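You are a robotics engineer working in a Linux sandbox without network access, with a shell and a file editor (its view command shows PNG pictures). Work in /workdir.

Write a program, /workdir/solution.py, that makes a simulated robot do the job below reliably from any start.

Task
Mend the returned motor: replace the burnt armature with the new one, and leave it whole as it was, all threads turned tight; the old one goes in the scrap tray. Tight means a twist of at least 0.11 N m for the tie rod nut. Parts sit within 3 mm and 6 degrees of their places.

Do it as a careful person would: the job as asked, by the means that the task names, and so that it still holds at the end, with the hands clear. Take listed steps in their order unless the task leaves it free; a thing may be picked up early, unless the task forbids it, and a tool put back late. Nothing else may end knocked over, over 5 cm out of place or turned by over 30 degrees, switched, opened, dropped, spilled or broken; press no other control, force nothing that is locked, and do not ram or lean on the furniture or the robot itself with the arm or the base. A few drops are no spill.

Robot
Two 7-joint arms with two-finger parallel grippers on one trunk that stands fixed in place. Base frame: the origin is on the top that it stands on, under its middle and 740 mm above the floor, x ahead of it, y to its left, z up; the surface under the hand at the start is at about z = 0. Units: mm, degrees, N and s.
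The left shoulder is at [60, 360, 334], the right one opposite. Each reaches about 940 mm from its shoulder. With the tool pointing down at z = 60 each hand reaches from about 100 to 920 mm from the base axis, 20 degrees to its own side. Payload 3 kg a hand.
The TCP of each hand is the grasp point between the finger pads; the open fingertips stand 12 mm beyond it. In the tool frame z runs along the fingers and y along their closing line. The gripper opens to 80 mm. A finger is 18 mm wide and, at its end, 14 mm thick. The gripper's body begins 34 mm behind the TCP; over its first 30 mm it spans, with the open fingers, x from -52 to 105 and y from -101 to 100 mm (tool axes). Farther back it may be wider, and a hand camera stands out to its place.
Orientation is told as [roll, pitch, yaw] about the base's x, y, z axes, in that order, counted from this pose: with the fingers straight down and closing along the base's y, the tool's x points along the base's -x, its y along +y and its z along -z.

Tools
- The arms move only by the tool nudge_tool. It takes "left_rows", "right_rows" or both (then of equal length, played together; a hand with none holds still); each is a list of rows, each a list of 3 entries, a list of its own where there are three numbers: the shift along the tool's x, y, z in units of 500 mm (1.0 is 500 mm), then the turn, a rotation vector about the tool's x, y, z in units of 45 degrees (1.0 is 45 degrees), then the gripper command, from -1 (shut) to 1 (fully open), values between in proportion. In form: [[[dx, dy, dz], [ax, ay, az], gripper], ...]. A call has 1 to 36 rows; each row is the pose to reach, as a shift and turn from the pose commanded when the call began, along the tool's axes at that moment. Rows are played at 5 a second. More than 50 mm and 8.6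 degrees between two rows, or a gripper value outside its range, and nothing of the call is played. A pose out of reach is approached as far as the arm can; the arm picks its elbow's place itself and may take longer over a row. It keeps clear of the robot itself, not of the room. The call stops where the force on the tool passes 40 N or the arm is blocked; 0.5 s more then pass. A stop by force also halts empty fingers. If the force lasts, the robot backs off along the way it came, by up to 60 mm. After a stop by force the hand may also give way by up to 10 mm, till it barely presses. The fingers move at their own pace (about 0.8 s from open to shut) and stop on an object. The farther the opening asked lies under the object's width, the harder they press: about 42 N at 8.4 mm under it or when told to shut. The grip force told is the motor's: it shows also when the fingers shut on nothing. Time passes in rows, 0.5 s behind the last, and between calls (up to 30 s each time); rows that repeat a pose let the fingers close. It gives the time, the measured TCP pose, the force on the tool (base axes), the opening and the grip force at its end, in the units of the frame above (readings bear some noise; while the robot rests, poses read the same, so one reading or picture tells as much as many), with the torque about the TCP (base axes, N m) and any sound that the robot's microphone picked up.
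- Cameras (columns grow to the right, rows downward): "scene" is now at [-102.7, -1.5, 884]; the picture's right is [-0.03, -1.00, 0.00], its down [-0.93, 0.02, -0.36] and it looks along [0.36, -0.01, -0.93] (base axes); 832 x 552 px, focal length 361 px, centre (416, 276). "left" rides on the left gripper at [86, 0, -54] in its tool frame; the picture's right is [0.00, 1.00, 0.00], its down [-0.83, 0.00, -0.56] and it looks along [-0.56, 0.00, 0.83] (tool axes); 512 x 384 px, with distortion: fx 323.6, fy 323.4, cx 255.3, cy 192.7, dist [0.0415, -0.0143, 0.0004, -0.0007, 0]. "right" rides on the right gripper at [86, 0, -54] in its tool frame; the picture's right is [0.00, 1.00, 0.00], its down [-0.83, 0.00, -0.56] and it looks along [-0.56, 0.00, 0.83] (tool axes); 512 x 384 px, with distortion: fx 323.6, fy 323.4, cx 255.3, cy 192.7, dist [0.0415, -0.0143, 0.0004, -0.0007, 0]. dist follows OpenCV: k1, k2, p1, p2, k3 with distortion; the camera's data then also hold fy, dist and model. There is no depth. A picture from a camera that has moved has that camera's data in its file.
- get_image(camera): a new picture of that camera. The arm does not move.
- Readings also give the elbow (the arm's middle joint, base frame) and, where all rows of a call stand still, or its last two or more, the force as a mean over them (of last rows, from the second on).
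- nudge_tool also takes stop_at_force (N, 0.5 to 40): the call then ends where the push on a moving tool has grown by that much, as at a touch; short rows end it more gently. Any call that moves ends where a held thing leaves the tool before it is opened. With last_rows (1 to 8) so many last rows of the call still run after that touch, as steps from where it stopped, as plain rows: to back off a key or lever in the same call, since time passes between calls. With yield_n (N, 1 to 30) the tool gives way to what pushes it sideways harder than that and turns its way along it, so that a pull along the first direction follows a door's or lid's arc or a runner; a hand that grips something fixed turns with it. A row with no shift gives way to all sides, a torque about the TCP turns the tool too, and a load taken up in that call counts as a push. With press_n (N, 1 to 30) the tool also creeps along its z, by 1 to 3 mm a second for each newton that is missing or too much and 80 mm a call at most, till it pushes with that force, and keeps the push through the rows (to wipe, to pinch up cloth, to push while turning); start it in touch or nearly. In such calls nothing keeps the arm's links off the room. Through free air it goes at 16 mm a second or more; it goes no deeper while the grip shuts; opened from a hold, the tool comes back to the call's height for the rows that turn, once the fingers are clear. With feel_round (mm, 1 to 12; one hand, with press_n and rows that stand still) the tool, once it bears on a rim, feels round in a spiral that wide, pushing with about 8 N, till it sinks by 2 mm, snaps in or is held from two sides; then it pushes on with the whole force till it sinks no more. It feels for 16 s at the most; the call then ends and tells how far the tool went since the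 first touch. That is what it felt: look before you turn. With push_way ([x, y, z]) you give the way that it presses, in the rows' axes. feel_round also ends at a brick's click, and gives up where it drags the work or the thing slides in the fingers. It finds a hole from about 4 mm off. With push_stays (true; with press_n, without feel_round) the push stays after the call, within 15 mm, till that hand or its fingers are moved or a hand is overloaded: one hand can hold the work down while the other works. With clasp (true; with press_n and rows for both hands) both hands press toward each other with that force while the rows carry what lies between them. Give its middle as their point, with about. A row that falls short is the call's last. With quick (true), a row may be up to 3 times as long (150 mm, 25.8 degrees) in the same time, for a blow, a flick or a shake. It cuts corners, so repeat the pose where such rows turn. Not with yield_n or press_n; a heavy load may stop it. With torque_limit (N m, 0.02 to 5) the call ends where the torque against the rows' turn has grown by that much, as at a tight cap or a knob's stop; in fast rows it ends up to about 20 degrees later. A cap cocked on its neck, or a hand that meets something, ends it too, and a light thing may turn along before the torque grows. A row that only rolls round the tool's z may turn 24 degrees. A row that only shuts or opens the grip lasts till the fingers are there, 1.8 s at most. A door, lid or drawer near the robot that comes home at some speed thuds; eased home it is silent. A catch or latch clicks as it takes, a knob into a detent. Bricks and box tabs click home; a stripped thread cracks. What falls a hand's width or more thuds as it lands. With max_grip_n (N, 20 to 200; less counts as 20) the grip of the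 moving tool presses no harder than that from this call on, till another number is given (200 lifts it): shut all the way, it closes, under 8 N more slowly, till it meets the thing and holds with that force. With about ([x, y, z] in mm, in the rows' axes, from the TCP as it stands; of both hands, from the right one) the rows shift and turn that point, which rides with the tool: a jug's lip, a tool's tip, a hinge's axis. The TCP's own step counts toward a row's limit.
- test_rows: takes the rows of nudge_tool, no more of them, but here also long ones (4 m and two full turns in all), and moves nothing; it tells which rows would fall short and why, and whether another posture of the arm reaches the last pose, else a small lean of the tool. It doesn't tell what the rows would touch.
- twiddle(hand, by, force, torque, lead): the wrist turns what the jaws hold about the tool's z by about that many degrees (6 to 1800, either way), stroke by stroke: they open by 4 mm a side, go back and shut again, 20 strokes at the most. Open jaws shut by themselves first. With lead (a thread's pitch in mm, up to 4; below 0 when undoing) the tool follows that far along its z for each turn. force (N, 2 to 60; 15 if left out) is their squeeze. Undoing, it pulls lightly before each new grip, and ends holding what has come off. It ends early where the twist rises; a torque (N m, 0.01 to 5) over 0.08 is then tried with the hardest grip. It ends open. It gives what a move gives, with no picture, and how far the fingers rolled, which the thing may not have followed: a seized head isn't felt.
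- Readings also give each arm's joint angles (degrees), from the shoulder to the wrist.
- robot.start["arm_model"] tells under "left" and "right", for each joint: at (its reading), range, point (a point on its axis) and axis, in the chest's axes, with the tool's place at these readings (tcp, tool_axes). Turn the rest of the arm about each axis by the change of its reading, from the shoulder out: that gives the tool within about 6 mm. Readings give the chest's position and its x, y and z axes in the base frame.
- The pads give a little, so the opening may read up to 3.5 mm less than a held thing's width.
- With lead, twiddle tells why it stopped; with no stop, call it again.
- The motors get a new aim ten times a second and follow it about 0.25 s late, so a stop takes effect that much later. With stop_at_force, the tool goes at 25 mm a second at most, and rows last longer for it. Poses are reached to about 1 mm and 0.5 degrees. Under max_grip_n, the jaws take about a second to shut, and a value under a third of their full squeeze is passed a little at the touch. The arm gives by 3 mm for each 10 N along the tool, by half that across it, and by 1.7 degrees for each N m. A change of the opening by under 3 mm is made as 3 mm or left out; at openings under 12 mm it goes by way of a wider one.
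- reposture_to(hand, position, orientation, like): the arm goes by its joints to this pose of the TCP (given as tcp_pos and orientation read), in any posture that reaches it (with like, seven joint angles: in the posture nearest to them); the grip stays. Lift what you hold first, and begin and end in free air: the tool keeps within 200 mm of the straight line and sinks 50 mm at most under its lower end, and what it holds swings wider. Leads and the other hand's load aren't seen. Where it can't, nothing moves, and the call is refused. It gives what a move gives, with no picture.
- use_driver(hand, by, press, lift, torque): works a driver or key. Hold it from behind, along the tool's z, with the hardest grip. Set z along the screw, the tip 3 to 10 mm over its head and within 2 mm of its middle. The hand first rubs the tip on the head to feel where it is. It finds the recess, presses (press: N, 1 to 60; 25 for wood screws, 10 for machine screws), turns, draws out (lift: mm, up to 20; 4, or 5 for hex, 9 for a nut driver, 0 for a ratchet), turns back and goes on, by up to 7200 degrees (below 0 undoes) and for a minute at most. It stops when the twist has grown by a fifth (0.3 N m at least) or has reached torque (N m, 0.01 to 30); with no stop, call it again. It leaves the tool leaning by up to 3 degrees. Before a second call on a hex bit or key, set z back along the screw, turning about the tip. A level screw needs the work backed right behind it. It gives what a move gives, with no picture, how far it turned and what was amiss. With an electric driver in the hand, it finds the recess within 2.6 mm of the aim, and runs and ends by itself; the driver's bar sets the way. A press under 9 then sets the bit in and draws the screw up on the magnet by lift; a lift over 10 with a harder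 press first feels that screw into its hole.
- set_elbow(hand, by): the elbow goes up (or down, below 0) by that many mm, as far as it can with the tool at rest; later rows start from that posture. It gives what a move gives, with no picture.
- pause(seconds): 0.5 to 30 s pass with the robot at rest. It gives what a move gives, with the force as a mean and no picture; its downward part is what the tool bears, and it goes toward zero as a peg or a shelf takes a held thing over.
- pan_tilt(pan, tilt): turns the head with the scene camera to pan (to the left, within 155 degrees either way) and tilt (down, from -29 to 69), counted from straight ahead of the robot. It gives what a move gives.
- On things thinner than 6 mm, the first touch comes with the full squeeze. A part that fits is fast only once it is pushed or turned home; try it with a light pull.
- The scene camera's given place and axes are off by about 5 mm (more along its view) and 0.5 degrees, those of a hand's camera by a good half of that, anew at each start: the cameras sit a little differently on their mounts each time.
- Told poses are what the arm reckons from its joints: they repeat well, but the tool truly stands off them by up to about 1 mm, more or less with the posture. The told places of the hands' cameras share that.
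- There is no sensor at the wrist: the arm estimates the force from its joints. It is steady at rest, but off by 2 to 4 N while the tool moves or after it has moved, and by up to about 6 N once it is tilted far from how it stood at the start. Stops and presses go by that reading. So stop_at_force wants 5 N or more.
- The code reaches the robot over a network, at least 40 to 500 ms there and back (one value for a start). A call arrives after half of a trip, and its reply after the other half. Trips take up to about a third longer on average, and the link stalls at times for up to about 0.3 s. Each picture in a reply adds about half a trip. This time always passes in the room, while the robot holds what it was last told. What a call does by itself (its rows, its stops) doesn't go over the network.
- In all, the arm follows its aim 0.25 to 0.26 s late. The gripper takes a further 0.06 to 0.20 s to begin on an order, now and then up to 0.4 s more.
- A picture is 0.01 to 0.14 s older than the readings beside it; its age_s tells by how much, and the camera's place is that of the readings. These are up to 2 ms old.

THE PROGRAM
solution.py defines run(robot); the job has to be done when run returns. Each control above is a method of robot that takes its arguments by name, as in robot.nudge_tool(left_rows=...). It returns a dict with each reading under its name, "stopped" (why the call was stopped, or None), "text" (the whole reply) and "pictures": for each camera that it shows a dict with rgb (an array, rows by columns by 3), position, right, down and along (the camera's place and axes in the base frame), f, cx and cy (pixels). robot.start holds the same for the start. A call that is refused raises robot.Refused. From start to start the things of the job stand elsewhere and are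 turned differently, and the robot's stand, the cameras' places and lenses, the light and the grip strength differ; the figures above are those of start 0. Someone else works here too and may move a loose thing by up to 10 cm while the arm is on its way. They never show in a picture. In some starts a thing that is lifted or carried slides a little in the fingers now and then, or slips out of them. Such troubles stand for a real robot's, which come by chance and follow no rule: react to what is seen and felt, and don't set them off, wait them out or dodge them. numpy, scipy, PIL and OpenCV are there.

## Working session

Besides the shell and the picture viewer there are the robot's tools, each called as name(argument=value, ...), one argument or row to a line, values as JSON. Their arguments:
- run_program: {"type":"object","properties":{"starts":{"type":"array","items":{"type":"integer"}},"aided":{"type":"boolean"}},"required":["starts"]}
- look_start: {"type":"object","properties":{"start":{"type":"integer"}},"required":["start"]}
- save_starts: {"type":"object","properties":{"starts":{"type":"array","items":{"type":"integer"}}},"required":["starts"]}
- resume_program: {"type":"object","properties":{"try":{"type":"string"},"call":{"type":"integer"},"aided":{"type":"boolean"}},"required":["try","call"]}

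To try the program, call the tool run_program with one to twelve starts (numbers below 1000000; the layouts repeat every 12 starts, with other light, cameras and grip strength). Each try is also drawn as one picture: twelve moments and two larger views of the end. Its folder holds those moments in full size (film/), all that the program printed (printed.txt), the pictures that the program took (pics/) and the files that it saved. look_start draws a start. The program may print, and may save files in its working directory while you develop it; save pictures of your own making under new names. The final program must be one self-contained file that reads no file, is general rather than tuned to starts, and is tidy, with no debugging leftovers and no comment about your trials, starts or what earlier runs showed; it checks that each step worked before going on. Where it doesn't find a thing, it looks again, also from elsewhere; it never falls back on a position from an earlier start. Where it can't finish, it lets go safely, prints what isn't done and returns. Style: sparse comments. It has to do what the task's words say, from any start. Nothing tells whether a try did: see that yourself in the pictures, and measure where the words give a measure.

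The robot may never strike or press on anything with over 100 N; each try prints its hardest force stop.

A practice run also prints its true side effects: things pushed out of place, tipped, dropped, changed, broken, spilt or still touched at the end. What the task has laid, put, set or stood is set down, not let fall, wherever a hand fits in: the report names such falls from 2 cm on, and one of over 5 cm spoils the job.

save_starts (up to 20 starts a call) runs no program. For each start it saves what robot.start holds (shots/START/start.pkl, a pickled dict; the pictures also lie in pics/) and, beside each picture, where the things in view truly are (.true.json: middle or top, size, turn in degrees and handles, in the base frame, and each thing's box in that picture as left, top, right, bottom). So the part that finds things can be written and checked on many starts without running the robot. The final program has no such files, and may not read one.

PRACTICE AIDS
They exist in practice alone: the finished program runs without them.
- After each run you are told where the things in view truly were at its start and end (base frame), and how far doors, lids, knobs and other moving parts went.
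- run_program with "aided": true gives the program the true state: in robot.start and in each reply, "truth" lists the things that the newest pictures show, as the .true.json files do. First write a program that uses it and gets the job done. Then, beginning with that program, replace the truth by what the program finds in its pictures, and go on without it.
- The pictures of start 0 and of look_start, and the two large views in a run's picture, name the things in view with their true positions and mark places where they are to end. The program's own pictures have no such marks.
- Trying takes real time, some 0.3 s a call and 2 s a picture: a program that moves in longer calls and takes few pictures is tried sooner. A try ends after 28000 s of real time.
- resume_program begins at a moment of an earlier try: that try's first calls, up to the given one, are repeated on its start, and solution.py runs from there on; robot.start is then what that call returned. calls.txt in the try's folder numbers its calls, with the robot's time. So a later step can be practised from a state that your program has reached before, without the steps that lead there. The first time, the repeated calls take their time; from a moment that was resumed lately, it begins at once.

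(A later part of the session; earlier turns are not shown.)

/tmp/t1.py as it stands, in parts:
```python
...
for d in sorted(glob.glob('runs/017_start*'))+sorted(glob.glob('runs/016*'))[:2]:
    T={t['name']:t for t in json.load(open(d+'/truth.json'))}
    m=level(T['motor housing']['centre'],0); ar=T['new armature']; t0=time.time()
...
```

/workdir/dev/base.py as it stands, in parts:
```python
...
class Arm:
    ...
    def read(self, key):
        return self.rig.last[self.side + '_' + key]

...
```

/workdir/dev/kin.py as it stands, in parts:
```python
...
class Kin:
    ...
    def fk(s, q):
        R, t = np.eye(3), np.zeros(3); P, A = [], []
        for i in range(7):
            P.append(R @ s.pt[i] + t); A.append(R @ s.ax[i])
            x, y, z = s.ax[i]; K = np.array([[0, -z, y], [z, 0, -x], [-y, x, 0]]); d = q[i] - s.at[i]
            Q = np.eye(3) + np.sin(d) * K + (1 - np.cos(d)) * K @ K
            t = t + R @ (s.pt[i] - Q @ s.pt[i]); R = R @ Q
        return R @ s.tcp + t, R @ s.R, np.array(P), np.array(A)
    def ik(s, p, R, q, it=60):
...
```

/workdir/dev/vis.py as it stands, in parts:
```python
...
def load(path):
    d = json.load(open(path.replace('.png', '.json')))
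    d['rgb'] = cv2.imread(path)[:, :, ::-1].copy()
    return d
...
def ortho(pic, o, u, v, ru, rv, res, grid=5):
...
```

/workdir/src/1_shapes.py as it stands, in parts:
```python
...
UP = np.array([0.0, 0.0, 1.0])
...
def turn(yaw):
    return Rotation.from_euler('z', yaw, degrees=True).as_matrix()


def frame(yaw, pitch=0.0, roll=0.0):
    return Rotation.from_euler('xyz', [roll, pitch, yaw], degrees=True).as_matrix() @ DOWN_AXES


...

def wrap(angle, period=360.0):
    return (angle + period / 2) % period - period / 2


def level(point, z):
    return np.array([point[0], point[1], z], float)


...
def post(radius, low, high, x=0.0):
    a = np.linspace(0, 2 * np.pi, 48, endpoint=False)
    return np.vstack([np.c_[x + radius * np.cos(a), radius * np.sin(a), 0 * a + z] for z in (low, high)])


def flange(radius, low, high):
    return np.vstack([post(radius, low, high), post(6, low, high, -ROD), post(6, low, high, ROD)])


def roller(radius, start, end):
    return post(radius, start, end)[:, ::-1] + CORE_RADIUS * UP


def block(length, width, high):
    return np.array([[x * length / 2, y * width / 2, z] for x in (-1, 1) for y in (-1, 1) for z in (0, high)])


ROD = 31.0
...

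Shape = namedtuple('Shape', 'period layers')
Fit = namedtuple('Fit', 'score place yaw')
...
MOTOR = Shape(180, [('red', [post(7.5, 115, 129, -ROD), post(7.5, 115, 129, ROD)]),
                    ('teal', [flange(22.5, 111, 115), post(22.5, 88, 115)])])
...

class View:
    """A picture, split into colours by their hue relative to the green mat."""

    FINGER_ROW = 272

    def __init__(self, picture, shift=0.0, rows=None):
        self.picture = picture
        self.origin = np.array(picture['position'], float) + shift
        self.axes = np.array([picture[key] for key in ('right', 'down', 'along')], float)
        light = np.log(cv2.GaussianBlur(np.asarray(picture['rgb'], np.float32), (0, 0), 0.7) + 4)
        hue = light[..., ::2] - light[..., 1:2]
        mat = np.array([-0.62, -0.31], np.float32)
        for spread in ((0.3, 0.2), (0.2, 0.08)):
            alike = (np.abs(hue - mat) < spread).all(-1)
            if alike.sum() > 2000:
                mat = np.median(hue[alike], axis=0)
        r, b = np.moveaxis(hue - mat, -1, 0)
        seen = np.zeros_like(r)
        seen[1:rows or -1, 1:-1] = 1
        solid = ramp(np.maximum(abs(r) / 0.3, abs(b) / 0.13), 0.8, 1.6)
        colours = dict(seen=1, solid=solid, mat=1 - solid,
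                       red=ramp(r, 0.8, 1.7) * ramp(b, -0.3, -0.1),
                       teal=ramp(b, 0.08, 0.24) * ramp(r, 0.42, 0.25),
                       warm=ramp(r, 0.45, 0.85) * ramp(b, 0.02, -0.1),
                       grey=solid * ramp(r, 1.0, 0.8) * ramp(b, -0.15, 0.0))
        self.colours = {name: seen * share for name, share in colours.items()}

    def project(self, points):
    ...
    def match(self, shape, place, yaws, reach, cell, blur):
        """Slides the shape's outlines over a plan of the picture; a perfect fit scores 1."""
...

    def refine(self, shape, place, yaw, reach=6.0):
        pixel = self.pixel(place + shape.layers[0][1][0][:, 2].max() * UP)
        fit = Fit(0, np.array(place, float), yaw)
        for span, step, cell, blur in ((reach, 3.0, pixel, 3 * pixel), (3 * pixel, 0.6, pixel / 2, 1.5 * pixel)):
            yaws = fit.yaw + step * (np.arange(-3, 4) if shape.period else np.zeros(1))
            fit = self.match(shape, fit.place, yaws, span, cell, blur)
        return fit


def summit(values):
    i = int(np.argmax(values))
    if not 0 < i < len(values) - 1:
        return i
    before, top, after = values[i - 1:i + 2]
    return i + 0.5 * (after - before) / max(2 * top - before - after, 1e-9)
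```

```bash
cd /workdir; ls shots/0/pics; python - <<'E'
import json,glob
out={}
for s in range(12):
    T={}
    for f in glob.glob(f'shots/{s}/pics/*.true.json'):
        j=json.load(open(f)); j=j if isinstance(j,list) else j.get('things',j)
        for t in j: 
            if t['name'] not in T or 'centre' in t: T[t['name']]=t
    out[s]=T
json.dump(out,open('dev/layouts.json','w')); print(out[0].keys(), [next(x for n,x in out[s].items() if 'leaflet' in n)['centre'] for s in out])
E
sed -i "s#T={t\['name'\]:t for t in json.load(open(d+'/truth.json'))}#T=json.load(open('dev/layouts.json'))[str(int(d[-2:])%12)]#" /tmp/t1.py; python /tmp/t1.py
```

```text
000_left.json
000_left.png
000_left.true.json
000_right.json
000_right.png
000_right.true.json
000_scene.json
000_scene.png
000_scene.true.json
dict_keys(['motor housing', 'new armature', 'brush ring', 'end shield', 'tie rod nut', 'scrap tray', 'returned motor leaflet', 'parts bin']) [[400.0, -90.0, 133.0], [504.0, -189.0, 133.0], [501.0, -91.0, 133.0], [493.0, -195.0, 133.0], [461.0, -218.0, 133.0], [510.0, -77.0, 133.0], [491.0, -31.0, 133.0], [457.0, -4.0, 133.0], [471.0, -270.0, 133.0], [472.0, -79.0, 133.0], [447.0, -253.0, 133.0], [522.0, 32.0, 133.0]]
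48 motor 0.65 [12.25  2.21] 91 | tray 0.71 [9.72 4.64] 1 | leaf 0.35 [12.42  6.47] 0 | arm 0.84 [11.08 -1.84] 1 0.4s
    nuts 0.46 [-4.36 -1.75] 92.9 0.52 [5.13 0.92] 92.3 0.43 [-0.48  2.88] 89.9 mean [ 0.39 -0.42] | arm 0.55 [-1.16  7.99] 0 | arm 0.66 [-0.4  5.8] -0 1.3s
49 motor 0.69 [ 4.08 -4.38] 89 | tray 0.70 [ 4.53 -3.09] -0 | leaf 0.46 [ 1.8  -4.27] -1 | arm 0.75 [ 1.41 -5.22] 1 0.4s
    nuts 0.40 [ 4.4 -1.3] 90.8 0.39 [-1.93  2.38] 92.2 0.40 [-0.12 -2.71] 89.9 mean [1.24 0.54] | arm 0.70 [-0.14 -3.07] 0 | arm 0.78 [-0.21 -1.93] 0 1.3s
50 motor 0.64 [13.68  2.11] 89 | tray 0.73 [11.78  9.02] 1 | leaf 0.46 [15.34 12.81] 0 | arm 0.77 [16.15  1.83] -0 0.3s
    nuts 0.48 [-2.98  1.09] 93.5 0.48 [ 2.6  -1.47] 87.1 0.46 [1.2  1.11] 90.1 mean [-0.19 -0.19] | arm 0.64 [-0.43  6.2 ] 0 | arm 0.70 [-0.41  4.93] 0 1.2s
51 motor 0.64 [12.73 -1.1 ] 89 | tray 0.65 [14.51  0.85] 1 | leaf 0.46 [13.62  0.08] -0 | arm 0.74 [ 9.99 -5.76] -2 0.4s
    nuts 0.45 [1.78 2.55] 89.6 0.46 [-1.26 -1.85] 89.7 0.46 [ 2.23 -0.96] 89.8 mean [0.26 0.35] | arm 0.65 [ 3.84 -4.02] -0 | arm 0.69 [ 2.91 -2.69] -1 1.3s
52 motor 0.64 [ 1.13 -0.41] 89 | tray 0.70 [-1.26  1.78] 0 | leaf 0.47 [0.24 0.78] -0 | arm 0.85 [ 0.14 -4.38] -1 0.3s
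    nuts 0.52 [ 2.78 -0.93] 90.7 0.52 [-3.23  0.58] 91.1 0.42 [-0.8  -6.17] 90.2 mean [-0.22 -0.18] | arm 0.77 [-2.72 -4.88] -0 | arm 0.72 [-2.06 -4.36] -1 1.2s
53 motor 0.65 [ 2.23 -4.21] 89 | tray 0.75 [ 5.44 -4.59] 1 | leaf 0.49 [ 4.04 -6.85] -1 | arm 0.73 [ 3.34 -2.18] 3 0.3s
    nuts 0.42 [ 4.14 -2.92] 91.1 0.39 [-3.07 -0.55] 88.4 0.43 [-0.98 -4.47] 90.1 mean [ 0.53 -1.74] | arm 0.83 [-0.11 -3.11] -1 | arm 0.81 [ 0.1  -3.01] -1 1.2s
54 motor 0.65 [3.11 0.02] 89 | tray 0.76 [0.49 1.4 ] 0 | leaf 0.47 [2.57 4.76] 0 | arm 0.72 [3.64 0.34] 0 0.4s
    nuts 0.44 [ 2.2  -0.72] 90.2 0.45 [-1.89  1.1 ] 90.4 0.43 [-0.46 -1.58] 90.4 mean [0.15 0.19] | arm 0.66 [-1.01 -0.01] 0 | arm 0.75 [-1.46  0.24] 1 1.3s
55 motor 0.61 [ 1.55 10.44] 91 | tray 0.64 [-0.25 10.63] -0 | leaf 0.48 [-1.73 11.28] 0 | arm 0.69 [-0.8  11.01] 0 0.3s
    nuts 0.52 [-1.73  0.52] 90.4 0.51 [ 1.43 -1.88] 90.3 0.55 [1.36 0.54] 90.2 mean [-0.15 -0.68] | arm 0.62 [-0.98  0.93] 1 | arm 0.77 [-0.43  1.07] 0 1.2s
56 motor 0.56 [ 1.31 -2.13] 90 | tray 0.72 [ 0.57 -2.38] 1 | leaf 0.49 [ 0.57 -2.26] -0 | arm 0.82 [ 1.69 -5.47] -0 0.3s
    nuts 0.45 [2.53 5.64] 89.8 0.45 [-0.93 -3.69] 89.8 0.43 [ 5.46 -1.18] 89.8 mean [0.8  0.98] | arm 0.17 [162.25 -87.16] -171 | arm 0.65 [5.59 0.64] 0 1.1s
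57 motor 0.61 [4.46 1.3 ] 89 | tray 0.75 [4.93 3.92] 0 | leaf 0.47 [3.79 5.46] -0 | arm 0.74 [ 4.9  -3.62] 5 0.3s
    nuts 0.42 [ 0.45 -0.6 ] 90.2 0.45 [-0.87 -1.22] 90.1 0.48 [ 0.18 -1.17] 90.1 mean [-0.21 -0.91] | arm 0.62 [ 1.6  -1.85] 0 | arm 0.69 [ 0.81 -1.32] 0 1.2s
58 motor 0.66 [8.39 2.11] 89 | tray 0.73 [7.21 1.48] -0 | leaf 0.49 [6.87 2.62] 0 | arm 0.88 [14.4   7.78] -90 0.4s
    nuts 0.42 [ 0.91 -5.69] 93.5 0.38 [-4.13  6.01] 89.6 0.50 [-3.39  0.29] 89.5 mean [-1.61  0.16] | arm 0.80 [0.8  4.77] -90 | arm 0.74 [0.2  4.49] -90 1.3s
59 motor 0.65 [ 0.71 -5.49] 90 | tray 0.68 [-0.89 -3.8 ] -0 | leaf 0.46 [-0.43 -8.59] 0 | arm 0.71 [ 9.72 -8.39] -90 0.4s
    nuts 0.48 [-1.14 -2.81] 93.2 0.44 [0.69 3.42] 93.6 0.39 [-2.22  2.81] 90.2 mean [-0.22  0.31] | arm 0.63 [ 2.75 -2.  ] -90 | arm 0.63 [ 3.52 -2.72] -90 1.3s
13 motor 0.63 [ 2.62 -1.52] 90 | tray 0.73 [0.45 1.85] -0 | leaf 0.46 [0.84 2.24] -0 | arm 0.73 [ 2.16 -2.65] -0 0.3s
14 motor 0.65 [ 7.68 -7.76] 90 | tray 0.75 [ 6.9 -5.3] 0 | leaf 0.45 [ 8.51 -2.67] 0 | arm 0.76 [ 8.69 -9.77] 1 0.4s
```

```bash
cd /workdir; cat > /tmp/t2.py <<'E'
import sys,glob,json,time; sys.path.insert(0,'dev')
from vis import load
exec(open('src/1_shapes.py').read())
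np.set_printoptions(suppress=True,precision=2,linewidth=200)
for d in sorted(glob.glob('runs/017_start*')):
    T=json.load(open('dev/layouts.json'))[str(int(d[-2:])%12)]
    m=level(T['motor housing']['centre'],0)
    fs=sorted(glob.glob(d+'/pics/*left.png'))[1:]; P=[load(x) for x in fs]
    sh=np.zeros(3); Rs={1:frame(0),3:frame(-180),2:frame(-90),4:frame(-250)}
    N=Shape(0,[('red',[post(7.2,0,14)])])
    for it in range(3):
        V={i:View(P[i],Rs[i]@sh,272) for i in Rs}
        F={i:[V[i].refine(N,m+[0,s*31,115],0,8) for s in (-1,1)] for i in Rs}
        C={i:(F[i][0].place+F[i][1].place)/2 for i in Rs}; D={i:F[i][1].place-F[i][0].place for i in Rs}
        c=(C[1]+C[3])/2; span=np.mean([np.linalg.norm(D[i]) for i in (1,3)])
        up=(62/span-1)*(V[1].origin[2]-122)
        sh+=Rs[1].T@(c-C[1]+[-up*86/117,0,up])
    print(d[-2:],'shift',sh,'c',(c-m)[:2],'others',(C[2]-m)[:2],(C[4]-m)[:2],'span',[round(np.linalg.norm(D[i]),2) for i in Rs],'yaw',[round(np.degrees(np.arctan2(D[i][1],D[i][0])),2) for i in Rs],'sc %.2f'%F[1][0].score,
      [round(V[1].refine(Shape(0,[('red',[post(r,0,14)])]),F[1][0].place,0,2).score,2) for r in (6.6,6.9,7.2,7.5,7.8)])
    f=[V[i].refine(Shape(180,MOTOR.layers[1:]),m,90,3) for i in (1,3)]; print('     shield',[(round(x.score,2),(x.place-m)[:2],round(x.yaw,1)) for x in f])
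E
python /tmp/t2.py | sed 's/np.float64//g'
```

```text
48 shift [-5.05  0.69  0.63] c [ 1.41 -0.35] others [0.46 0.84] [ 0.53 -0.69] span [(63.3), (61.44), (60.45), (60.62)] yaw [(89.79), (89.77), (89.86), (89.54)] sc 0.54 [0.63, 0.58, 0.53, 0.48, 0.42]
     shield [(0.5, array([-0.52, -0.12]), (90.0)), (0.59, array([ 1.16, -0.59]), (89.8))]
49 shift [0.28 1.1  5.14] c [0.38 0.87] others [0.93 0.35] [-0.41  1.14] span [(62.04), (62.03), (65.32), (64.94)] yaw [(91.73), (92.52), (89.9), (90.77)] sc 0.61 [0.7, 0.68, 0.62, 0.55, 0.47]
     shield [(0.54, array([-0.37,  1.45]), (90.8)), (0.55, array([1.03, 0.42]), (89.7))]
50 shift [-2.2  -1.25 -2.38] c [-0.15  0.44] others [ 0.01 -1.39] [-0.56  2.08] span [(61.89), (61.91), (64.58), (64.35)] yaw [(90.44), (90.3), (90.21), (90.57)] sc 0.60 [0.71, 0.68, 0.6, 0.54, 0.46]
     shield [(0.55, array([-0.25,  0.47]), (90.3)), (0.6, array([0.33, 0.3 ]), (89.9))]
51 shift [-0.15 -2.11  2.55] c [0.28 0.37] others [ 0.15 -1.51] [-0.49  2.46] span [(62.14), (62.05), (65.16), (64.47)] yaw [(89.67), (89.68), (89.98), (90.16)] sc 0.60 [0.7, 0.66, 0.6, 0.53, 0.45]
     shield [(0.57, array([0.4 , 0.62]), (91.5)), (0.55, array([0.04, 0.2 ]), (89.6))]
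52 shift [2.76 0.93 2.34] c [0.34 0.01] others [ 0.13 -1.43] [-0.55 -0.24] span [(62.5), (61.54), (62.71), (64.74)] yaw [(90.07), (92.57), (90.04), (90.91)] sc 0.60 [0.71, 0.67, 0.6, 0.53, 0.46]
     shield [(0.56, array([-1.75, -0.1 ]), (90.6)), (0.46, array([ 0.93, -0.12]), (90.8))]
53 shift [1.2  1.28 4.47] c [-0.35 -0.54] others [ 0.32 -1.79] [-0.52  0.34] span [(61.67), (62.43), (64.69), (64.6)] yaw [(90.37), (92.06), (89.94), (90.41)] sc 0.65 [0.72, 0.71, 0.65, 0.57, 0.46]
     shield [(0.58, array([-0.52, -0.39]), (91.6)), (0.56, array([ 0.43, -0.92]), (90.5))]
54 shift [0.18 0.97 3.25] c [-0.32  0.36] others [ 0.54 -0.99] [-0.53  1.51] span [(61.59), (62.43), (64.54), (65.07)] yaw [(90.17), (92.26), (90.24), (90.95)] sc 0.57 [0.68, 0.63, 0.57, 0.5, 0.42]
     shield [(0.58, array([-0.25,  0.46]), (90.3)), (0.54, array([ 0.47, -0.04]), (90.4))]
55 shift [-2.33 -1.19  1.44] c [-0.17 -0.68] others [ 0.18 -1.02] [-0.16 -0.57] span [(61.92), (62.2), (61.38), (61.42)] yaw [(90.47), (90.36), (90.2), (89.95)] sc 0.61 [0.68, 0.66, 0.61, 0.54, 0.44]
     shield [(0.55, array([-0.01, -0.81]), (90.3)), (0.58, array([ 0.05, -0.58]), (89.7))]
56 shift [ 1.18 -4.58 -3.02] c [0.66 0.96] others [0.83 1.03] [0.53 2.78] span [(61.86), (62.05), (61.3), (64.87)] yaw [(89.92), (89.99), (89.9), (90.43)] sc 0.59 [0.7, 0.65, 0.59, 0.52, 0.43]
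     shield [(0.58, array([0.59, 1.03]), (89.9)), (0.57, array([0.74, 0.93]), (90.4))]
57 shift [-1.34 -0.43  4.16] c [-0.16 -0.37] others [-0.02 -2.02] [-0.99  0.57] span [(62.55), (62.32), (64.89), (64.38)] yaw [(88.26), (91.83), (90.16), (90.52)] sc 0.59 [0.71, 0.65, 0.59, 0.51, 0.43]
     shield [(0.57, array([-0.61, -0.43]), (90.2)), (0.6, array([ 0.43, -1.13]), (90.0))]
58 shift [-4.58  2.99 10.33] c [-0.56  0.18] others [ 0.08 -0.15] [-0.83  0.64] span [(61.93), (62.04), (65.11), (64.68)] yaw [(91.5), (91.95), (89.83), (90.36)] sc 0.59 [0.72, 0.67, 0.6, 0.51, 0.45]
     shield [(0.52, array([-1.07,  0.63]), (90.3)), (0.53, array([ 0.49, -0.4 ]), (90.0))]
59 shift [-1.24  2.69 -0.42] c [0.33 0.08] others [0.36 0.97] [2.68 4.19] span [(62.71), (61.29), (61.13), (70.16)] yaw [(92.44), (90.58), (90.06), (84.71)] sc 0.55 [0.62, 0.58, 0.55, 0.52, 0.47]
     shield [(0.55, array([-0.41,  0.6 ]), (90.3)), (0.59, array([0.04, 0.13]), (89.9))]
```

```bash
cd /workdir; cat > /tmp/t3.py <<'E'
import sys,glob,json,time; sys.path.insert(0,'dev')
from vis import load
exec(open('src/1_shapes.py').read())
rows=[]
for s in (49,56,57):
    d=f'runs/017_start{s}'; T=json.load(open('dev/layouts.json'))[str(s%12)]; m=level(T['motor housing']['centre'],0)
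    fs=sorted(glob.glob(d+'/pics/*left.png'))[1:]; p=load(fs[1]); v=View(p)
    u,w=v.project(m+[0,0,112]); u,w=int(u),int(w); k=4
    crop=lambda im:cv2.resize(im[w-55:w+55,u-100:u+100],None,fx=k,fy=k,interpolation=cv2.INTER_CUBIC)[::-1,::-1]
    a=(255*(p['rgb']/p['rgb'].max())**0.6).astype(np.float32)
    rows.append(np.hstack([crop(a),crop(255*np.dstack([v.colours['red'],v.colours['solid']*.4,v.colours['teal']]).astype(np.float32))]))
cv2.imwrite('/tmp/s.png',np.clip(np.vstack(rows),0,255).astype(np.uint8)[:,:,::-1])
E
python /tmp/t3.py
```

```text
(no output)
```

View /tmp/s.png

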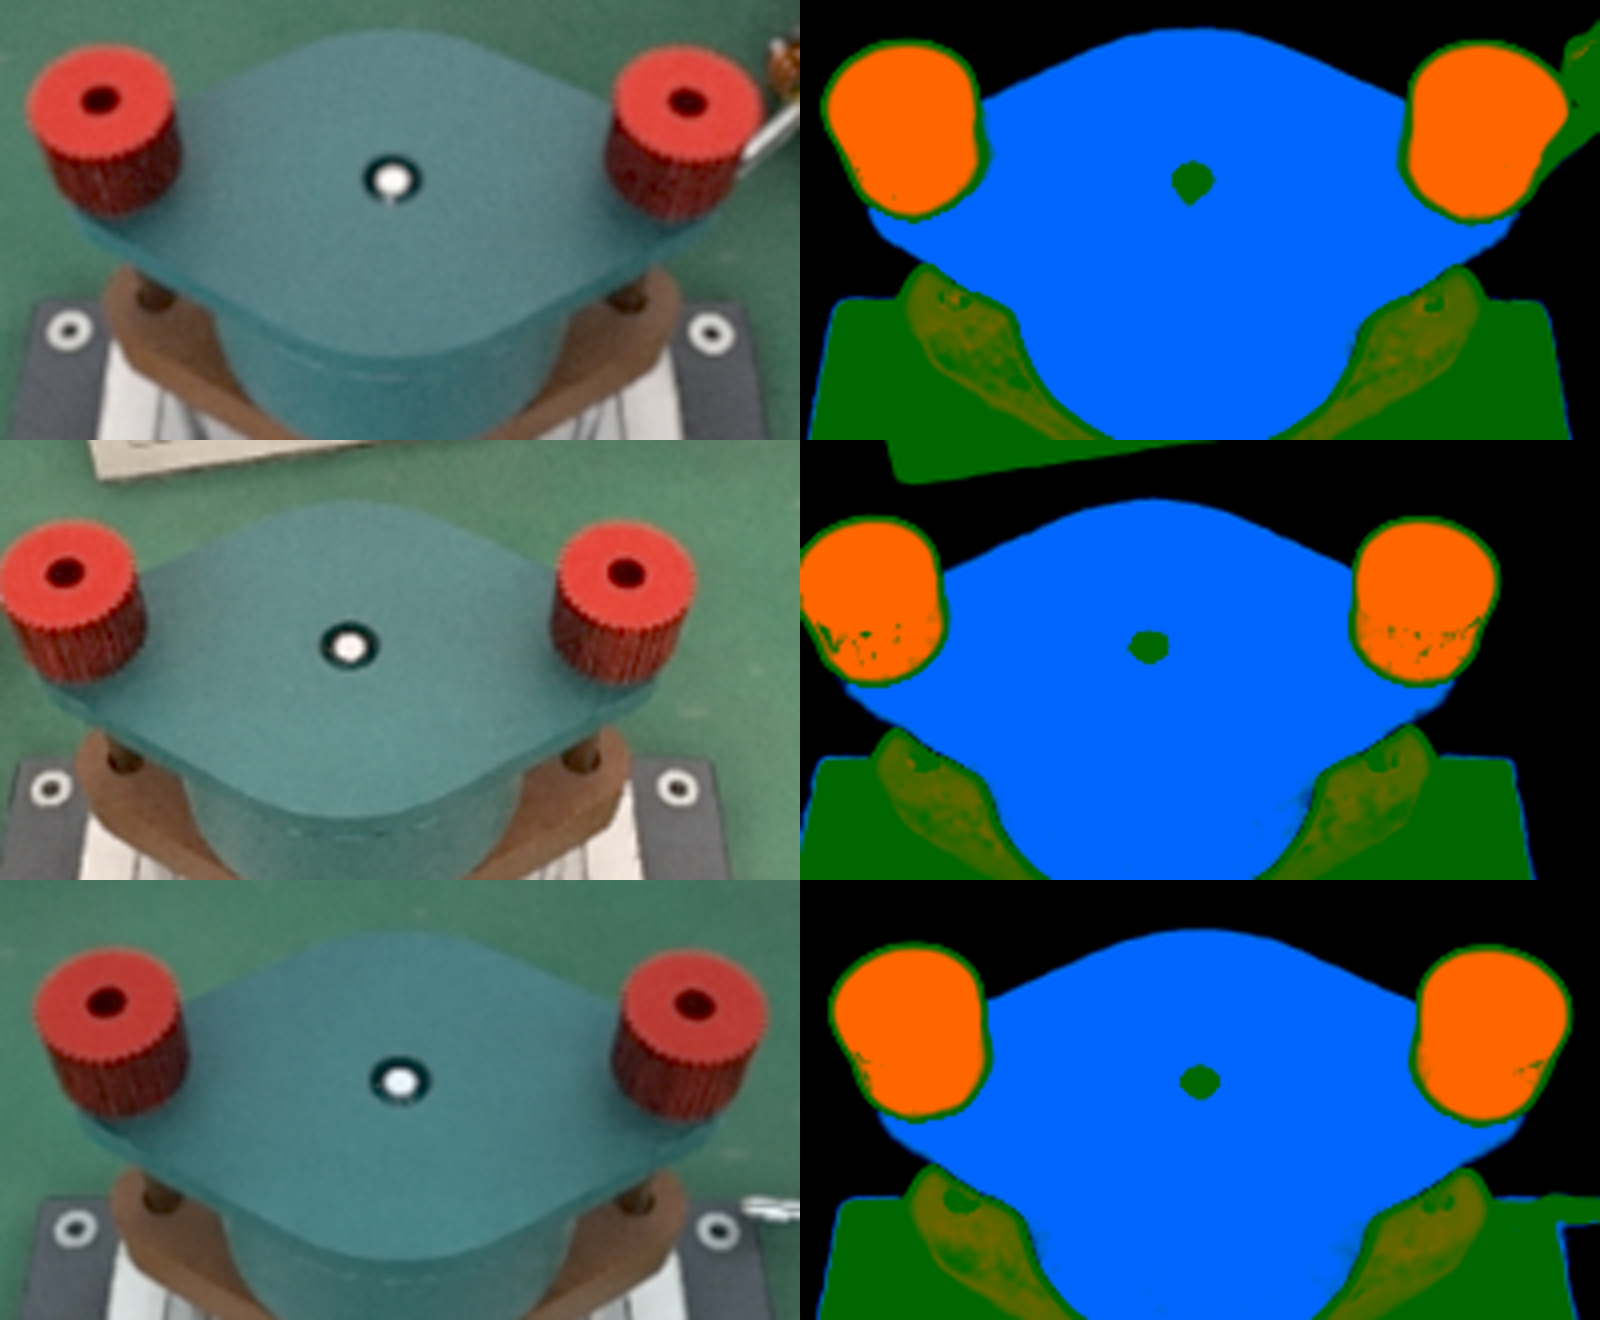

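```bash
cd /workdir; python - <<'E'
s=open('src/1_shapes.py').read()
a=s.index("Shape = namedtuple"); b=s.index("class View:")
s=s[:a]+'''# Marks are small round features, such as holes, that give the place more exactly than an outline.
Shape = namedtuple('Shape', 'period layers marks', defaults=[()])
Fit = namedtuple('Fit', 'score place yaw')


def coloured(period, colour, pieces, marks=()):
    return Shape(period, [('solid', pieces), (colour, pieces)], marks)


def holes(radius, z, *offsets):
    return [('dark', post(radius, z, z, x)) for x in offsets]


NUT = coloured(0, 'red', [post(7.2, 0, 14)], holes(1.9, 14, 0))
SPACER = coloured(0, 'warm', [post(6, 0, 8)], holes(2.6, 8, 0))
BEARING = coloured(0, 'grey', [post(9.5, 0, 7)], holes(2.5, 7, 0))
RING = coloured(180, 'warm', [flange(22, 0, 12)], holes(2.8, 12, -ROD, ROD))
SHIELD = coloured(180, 'teal', [flange(22.5, 23, 27), post(22, 0, 27)], holes(2.8, 27, -ROD, ROD))
ARMATURE = Shape(360, [
    ('solid', [roller(2.5, -45, 55.7), roller(12, -17, 17.5), roller(15, -12.5, 12.5), roller(6.3, 17, 35.5)]),
    ('warm', [roller(6.3, 19.5, 35.5)])])
MOTOR = Shape(180, [('red', [post(7, 115, 129, -ROD), post(7, 115, 129, ROD)]),
                    ('teal', [flange(22.5, 111, 115), post(22, 88, 115)])], holes(1.9, 129, -ROD, ROD))
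RODS = Shape(180, [('solid', [post(2, 110, 122, x) for x in (-ROD, ROD)])],
             [('solid', post(2, 110, 122, x)) for x in (-ROD, ROD)])
TRAY = coloured(180, 'red', [block(170, 120, 30)])
LEAFLET = Shape(360, [('solid', [np.array([[x, y, z] for y in (-210, 210) for x, z in ((0, 0), (42, 60), (90, 0))])])])


'''+s[b:]
s=s.replace("""        colours = dict(seen=1, solid=solid, mat=1 - solid,
""","""        bright = np.exp(light.max(-1))
        colours = dict(seen=1, solid=solid, mat=1 - solid, dark=1 - bright / np.median(bright),
""")
a=s.index("    def refine("); b=s.index("def summit")
s=s[:a]+'''    def refine(self, shape, place, yaw, reach=6.0):
        pixel = self.pixel(place + shape.layers[0][1][0][:, 2].max() * UP)
        yaws = yaw + (np.arange(-8, 9, 2.0) if shape.period else np.zeros(1))
        return self.match(shape, np.array(place, float), yaws, reach, pixel, 3 * pixel)

    def pinpoint(self, shape, fit):
        """Corrects the fit of an outline by the shape's marks."""
        spots, shifts = [], []
        for colour, piece in shape.marks:
            spot = turn(fit.yaw) @ piece.mean(0)
            pixel = self.pixel(fit.place + spot)
            mark = Shape(0, [(colour, [piece - level(piece.mean(0), 0)])])
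            start = fit.place + level(spot, 0)
            found = self.match(mark, start, [0.0], 3.0, pixel / 3, 1.5 * pixel)
            if found.score < 0.12:
                return fit
            spots.append(found.place)
        if not spots:
            return fit
        line = spots[-1] - spots[0]
        return Fit(fit.score, np.mean(spots, 0), fit.yaw + (line.any() and wrap(bearing_of(line) - fit.yaw, 180)))


'''.replace("spots, shifts = [], []","spots = []")+s[b:]
s=s.replace("def wrap(","""def direction(vector):
    return np.degrees(np.arctan2(vector[1], vector[0]))


def wrap(""").replace('bearing_of','direction')
open('src/1_shapes.py','w').write(s)
E
cat > /tmp/t2.py <<'E'
import sys,glob,json,time; sys.path.insert(0,'dev')
from vis import load
exec(open('src/1_shapes.py').read())
np.set_printoptions(suppress=True,precision=2,linewidth=200)
for d in sorted(glob.glob('runs/017_start*')):
    T=json.load(open('dev/layouts.json'))[str(int(d[-2:])%12)]
    m=level(T['motor housing']['centre'],0)
    fs=sorted(glob.glob(d+'/pics/*left.png'))[1:]; P=[load(x) for x in fs]
    sh=np.zeros(3); Rs={1:frame(0),3:frame(-180),2:frame(-90),4:frame(-250)}
    for it in range(2):
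        V={i:View(P[i],Rs[i]@sh,272) for i in Rs}
        G={i:V[i].refine(MOTOR,m,90,10) for i in Rs}; F={i:V[i].pinpoint(MOTOR,G[i]) for i in Rs}
        c=(F[1].place+F[3].place)/2
        sh+=Rs[1].T@(c-F[1].place)
    print(d[-2:],'shift',sh,'c',(c-m)[:2],'others',(F[2].place-c)[:2],(F[4].place-c)[:2],'yaw',np.array([F[i].yaw for i in Rs]),'outline',np.array([G[i].score for i in Rs]),((G[1].place+G[3].place)/2-c)[:2])
E
python /tmp/t2.py | sed 's/np.float64//g'
```

```text
48 shift [-5.91  0.69  0.  ] c [ 0.4  -0.38] others [-0.2   0.43] [0.22 0.28] yaw [89.76 89.86 89.88 89.73] outline [0.68 0.73 0.68 0.7 ] [-0.04  0.02]
49 shift [3.14 0.62 0.  ] c [0.4 0.8] others [-0.04  0.6 ] [-0.17 -0.37] yaw [89.84 90.01 89.92 89.95] outline [0.54 0.58 0.58 0.58] [-0.23  0.35]
50 shift [-4.15 -1.28  0.  ] c [-0.16  0.43] others [ 0.01 -0.34] [0.05 0.25] yaw [90.24 90.25 90.13 90.1 ] outline [0.68 0.7  0.69 0.69] [ 0.15 -0.01]
51 shift [ 1.72 -2.14  0.  ] c [0.18 0.34] others [-0.14  0.1 ] [-0.08  0.29] yaw [89.7  89.62 89.83 89.78] outline [0.64 0.64 0.64 0.64] [-0.04  0.01]
52 shift [2.83 0.66 0.  ] c [-0.35 -0.26] others [ 0.18 -0.03] [ 0.03 -0.2 ] yaw [90.45 90.43 90.07 90.09] outline [0.7  0.68 0.66 0.65] [0.01 0.17]
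53 shift [4.07 1.09 0.  ] c [ 0.01 -0.78] others [0.11 0.62] [-0.04 -0.08] yaw [90.19 90.13 89.9  89.93] outline [0.57 0.57 0.58 0.51] [-0.27  0.26]
54 shift [2.23 0.74 0.  ] c [0.12 0.15] others [0.16 0.49] [-0.09 -0.13] yaw [90.13 90.37 90.22 90.16] outline [0.63 0.64 0.62 0.63] [-0.03  0.01]
55 shift [-1.53 -1.21  0.  ] c [-0.1  -0.69] others [ 0.23 -0.24] [0.04 0.01] yaw [90.42 90.32 90.13 90.12] outline [0.69 0.69 0.69 0.69] [ 0.06 -0.04]
56 shift [-1.28 -4.47  0.  ] c [0.67 0.91] others [0.14 0.02] [0.29 0.28] yaw [89.78 89.97 89.91 89.95] outline [0.66 0.66 0.66 0.66] [-0.02  0.03]
57 shift [ 0.72 -0.49  0.  ] c [-0.22 -0.82] others [-0.14  0.07] [-0.18  0.07] yaw [90.03 89.8  90.09 89.97] outline [0.62 0.64 0.63 0.65] [0.09 0.02]
58 shift [-0.11 -1.53  0.  ] c [-0.52  0.09] others [-0.8   1.08] [3.4  3.06] yaw [84.98 84.77 96.25 89.74] outline [0.41 0.42 0.41 0.43] [ 0.18 -0.18]
59 shift [-2.14  2.28  0.  ] c [-0.26  0.35] others [0.2  0.02] [-0.04  0.05] yaw [90.23 90.32 90.05 90.14] outline [0.7  0.7  0.68 0.54] [ 0.09 -0.01]
```

```bash
cd /workdir; cat > /tmp/k1.py <<'E'
import sys,pickle; sys.path.insert(0,'dev')
from kin import *
exec(open('src/1_shapes.py').read())
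np.set_printoptions(suppress=True,precision=0,linewidth=200)
st=pickle.load(open('shots/1/start.pkl','rb')); K=Kin(st,'right'); KL=Kin(st,'left')
print(np.degrees(K.lim).T)
B=np.array([60,-360,0.])
like=np.radians([-10,25,45,160,122,95,-3])
for H in ([290,70,280],[290,70,380],[280,40,380],[300,40,380]):
    H=np.array(H,float); R=frame(-90,115)
    q,e=K.ik(H,R,like); print('H',H,np.degrees(q),round(e,1),K.fk(q)[2][3:].ravel())
    P=H-70*R[:,2]+[0,-30,0]; q,e=K.ik(P,R,q); print('  pre',P,np.degrees(q),round(e,1))
    for a in (-60,-90):
        A=B+turn(a)@(P-B); q2,e=K.ik(A,turn(a)@R,q+np.radians([-a,0,0,0,0,0,0])); print('  aside',A,np.degrees(q2),round(e,1),K.fk(q2)[2][3:].ravel())
for yaw in (0,-40,-90,90):
  qp,e=K.ik(np.array([400,-620,400.]),frame(yaw),np.radians([-37,-20,0,130,0,70,-37-yaw])); print('park',yaw,np.degrees(qp),e)
  print(np.array([K.fk(qp+(q2-qp)*t)[0] for t in np.linspace(0,1,7)]).T)
qp,e=KL.ik(np.array([400,620,400.]),frame(0),np.radians([-37,-20,0,130,0,70,-37])); print('L park',np.degrees(qp),e)
E
python /tmp/k1.py
```

```text
[[-164.  -99. -164.    6. -164.  -33. -209.]
 [ 164.   99.  164.  174.  164.  179.  119.]]
H [290.  70. 280.] [-27.  29.  66. 155. 122.  86.  -5.] 0.0 [ 258. -378.  593.  297. -155.  272.  297. -155.  272.  290.  -21.  238.]
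  pre [290. -23. 250.] [-40.  30.  59. 162. 104.  90.  -5.] 0.0
  aside [ 466. -391.  250.] [-52.  14.  17. 164. 115. 110.   1.] 0.0 [ 174. -465.  621.  271. -502.  243.  271. -502.  243.  388. -436.  208.]
  aside [ 397. -590.  250.] [-39.  14. -23. 165. 121. 119.   5.] 0.0 [ 158. -480.  621.  172. -582.  242.  172. -582.  242.  306. -590.  208.]
H [290.  70. 380.] [ 24. -11.  22. 161. 143.  95.  23.] 0.0 [  60. -326.  659.  256. -152.  366.  256. -152.  366.  290.  -21.  338.]
  pre [290. -23. 350.] [ 32. -14.  -2. 171. 126. 102.  20.] 0.0
  aside [ 466. -391.  350.] [ 43. -51. -80. 167. 107.  61.   3.] 0.0 [ -57. -579.  546.  270. -500.  343.  270. -500.  343.  388. -436.  308.]
  aside [ 397. -590.  350.] [164.  92.  92. 172.  95.  22.  -4.] 213.8 [-266. -352.  323.   50. -585.  343.   50. -585.  343.  173. -638.  308.]
H [280.  40. 380.] [ 31. -15.  12. 166. 141.  96.  23.] 0.0 [  45. -348.  660.  246. -182.  366.  246. -182.  366.  280.  -51.  338.]
  pre [280. -53. 350.] [ 37. -18. -13. 174. 119. 101.  19.] 7.3
  aside [ 435. -397.  350.] [ 32. -51. -76. 172. 102.  62.   7.] 0.0 [ -94. -551.  550.  236. -500.  342.  236. -500.  342.  357. -443.  308.]
  aside [ 367. -580.  350.] [164.  99.  77. 162. 142. -15. -64.] 246.5 [-259. -352.  267.   16. -632.  277.   16. -632.  277.  143. -591.  240.]
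H [300.  40. 380.] [ 23. -13.  18. 163. 139.  97.  24.] 0.0 [  54. -335.  660.  264. -181.  365.  264. -181.  365.  300.  -51.  338.]
  pre [300. -53. 350.] [ 27. -14.  -5. 172. 119. 104.  21.] 0.0
  aside [ 445. -415.  350.] [ 33. -46. -77. 169. 102.  66.   9.] 0.0 [ -77. -546.  565.  244. -515.  342.  244. -515.  342.  367. -460.  308.]
  aside [ 367. -600.  350.] [164.  99.  78. 159. 147. -16. -68.] 257.4 [-260. -352.  268.   -1. -647.  276.   -1. -647.  276.  129. -610.  244.]
park 0 [-32. -23.  -5. 133.  -2.  71. -36.] 3.270460013802629e-13
[[ 400.  501.  235. -132. -264.  -63.  222.]
 [-620. -237.   38.  -40. -386. -669. -647.]
 [ 400.  233.   84.  -13.  -25.   69.  242.]]
park -40 [-34. -23.  -3. 133.  -1.  71.   4.] 3.354781168476715e-13
[[ 400.  502.  235. -133. -267.  -66.  222.]
 [-620. -237.   39.  -37. -385. -669. -647.]
 [ 400.  233.   86.  -10.  -22.   71.  242.]]
park -90 [-40. -23.   3. 133.   1.  71.  52.] 2.1369646172387526e-13
[[ 400.  504.  238. -137. -277.  -73.  222.]
 [-620. -239.   43.  -29. -380. -670. -647.]
 [ 400.  234.   91.   -1.  -13.   76.  242.]]
park 90 [ -26.  -24.  -10.  133.   -4.   71. -124.] 1.3704692035819072e-13
[[ 400.  500.  234. -128. -255.  -57.  222.]
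 [-620. -235.   35.  -46. -389. -668. -647.]
 [ 400.  235.   81.  -20.  -33.   64.  242.]]
L park [-32. -23.  -5. 133.  -2.  71. -36.] 1.322040988117689e-13
```

```bash
cd /workdir; cat > /tmp/k1.py <<'E'
import sys,pickle; sys.path.insert(0,'dev')
from kin import *
exec(open('src/1_shapes.py').read())
np.set_printoptions(suppress=True,precision=0,linewidth=200)
st=pickle.load(open('shots/1/start.pkl','rb')); K=Kin(st,'right'); KL=Kin(st,'left')
R=frame(-90,115)
for H in ([320,100,350],):
    H=np.array(H,float); q=np.radians([20,10,20,150,135,95,10])
    for P in [H,H-30*R[:,2],H-30*R[:,2]+[0,-60,0],[400,-80,360],[400,-180,360],[400,-280,360],[400,-380,360],[400,-460,360]]:
        q,e=K.ik(np.array(P,float),R,q,100); print(np.array(P),np.degrees(q),round(e,1),K.fk(q)[2][3:].ravel())
    for z in (30,100,140):
        ql,e=KL.ik(H+[0,0,z],frame(-90),np.radians([45,-20,0,130,0,70,-40])); print('L',np.degrees(ql),e)
q2=q
for pos,yaw,pitch in (([380,-560,400],0,0),([380,-560,400],-90,0),([380,-560,400],-90,25),([380,-560,400],-90,14),([380,-560,400],0,25)):
  qp,e=K.ik(np.array(pos,float),frame(yaw,pitch),np.radians([-37,-20,0,130,0,70,-37-yaw])); print('park',yaw,np.degrees(qp),e)
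  print(np.array([K.fk(qp+(q2-qp)*t)[0] for t in np.linspace(0,1,7)]).T)
q=qp
q,e=K.ik(np.array([400,-460,360.]),frame(-90,0),np.radians([-20,-20,0,130,0,70,70]))
for p in range(0,116,23):
    q,e=K.ik(np.array([400,-460,360.]),frame(-90,p),q,100); print(p,np.degrees(q),round(e,1))
E
python /tmp/k1.py
```

```text
[320. 100. 350.] [ 18.   2.  27. 153. 140.  95.  17.] 0.0 [ 127. -298.  648.  294. -123.  339.  294. -123.  339.  320.    9.  308.]
[320.  73. 337.] [ 15.   1.  27. 156. 136.  99.  17.] 0.0 [ 129. -303.  648.  295. -150.  326.  295. -150.  326.  320.  -18.  295.]
[320.  13. 337.] [ 21.  -4.  12. 163. 129. 103.  18.] 0.0 [ 110. -322.  655.  292. -210.  326.  292. -210.  326.  320.  -78.  295.]
[400 -80 360] [ 11.  -3.   0. 157. 111. 108.  27.] 0.0 [ 124. -347.  654.  361. -301.  344.  361. -301.  344.  400. -171.  318.]
[ 400 -180  360] [  2.  -4.  -9. 158.  94. 115.  28.] 0.0 [ 122. -372.  655.  359. -400.  343.  359. -400.  343.  400. -271.  318.]
[ 400 -280  360] [-10.   0. -15. 153.  79. 123.  29.] 0.0 [ 137. -395.  650.  358. -500.  342.  358. -500.  342.  400. -371.  318.]
[ 400 -380  360] [-22.   8. -17. 143.  68. 132.  29.] 0.0 [ 163. -428.  637.  357. -600.  342.  357. -600.  342.  400. -471.  318.]
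[ 400 -460  360] [-34.  15. -14. 133.  62. 138.  30.] 0.0 [ 181. -464.  619.  356. -680.  342.  356. -680.  342.  400. -551.  318.]
L [ 39. -34.   5. 144.   3.  70. -48.] 2.969471918772815e-13
L [ 39. -35.   5. 135.   3.  80. -48.] 4.860082945696589e-13
L [ 38. -34.   5. 128.   3.  86. -48.] 4.742835793285737e-13
park 0 [-30. -33.  -1. 140.  -1.  72. -31.] 1.8784774115163025e-13
[[ 380.  367.  359.  359.  368.  383.  400.]
 [-560. -528. -491. -459. -441. -441. -460.]
 [ 400.  352.  327.  322.  331.  346.  360.]]
park -90 [-42. -33.   8. 140.   5.  73.  54.] 3.4243029007866755e-13
[[ 380.  370.  365.  366.  373.  386.  400.]
 [-560. -528. -491. -460. -443. -443. -460.]
 [ 400.  355.  331.  327.  336.  349.  360.]]
park -90 [-37. -22.  -4. 131.  17.  88.  46.] 9.710161980051366e-14
[[ 380.  378.  377.  379.  384.  392.  400.]
 [-560. -527. -496. -472. -457. -453. -460.]
 [ 400.  370.  354.  349.  351.  356.  360.]]
park -90 [-39. -27.   1. 135.  12.  81.  49.] 1.362873793880211e-13
[[ 380.  375.  372.  374.  380.  389.  400.]
 [-560. -526. -493. -466. -451. -449. -460.]
 [ 400.  363.  344.  340.  344.  353.  360.]]
park 0 [-30. -18.   3. 126. -10.  95. -26.] 1.1818220912743492e-13
[[ 380.  362.  353.  354.  365.  382.  400.]
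 [-560. -525. -488. -458. -442. -442. -460.]
 [ 400.  358.  336.  332.  338.  350.  360.]]
0 [-48. -41.  27. 148.  19.  71.  57.] 0.0
23 [-44. -31.  15. 143.  27.  81.  50.] 0.0
46 [-37. -20.   1. 139.  35.  93.  45.] 0.0
69 [-31.  -9. -12. 135.  45. 106.  39.] 0.0
92 [-28.   3. -19. 133.  54. 123.  33.] 0.0
115 [-34.  15. -13. 133.  62. 138.  30.] 0.0
```

```bash
cd /workdir
cat > /tmp/t4.py <<'E'
import sys,glob,json,time; sys.path.insert(0,'dev')
from vis import *
ims=[]
for s,i,c in ((55,5,(262,-140)),(48,5,(262,-190)),(55,1,(210,50))):
    p=load(sorted(glob.glob(f'runs/017_start{s}/pics/*left.png'))[1:][i])
    ims.append(np.vstack([ortho(p,[c[0],c[1],z],[0,-1,0],[-1,0,0],90,55,0.33,10) for z in (3,25,35)]))
cv2.imwrite('/tmp/s.png',np.hstack(ims)[:,:,::-1])
E
python /tmp/t4.py
```

```text
(no output)
```

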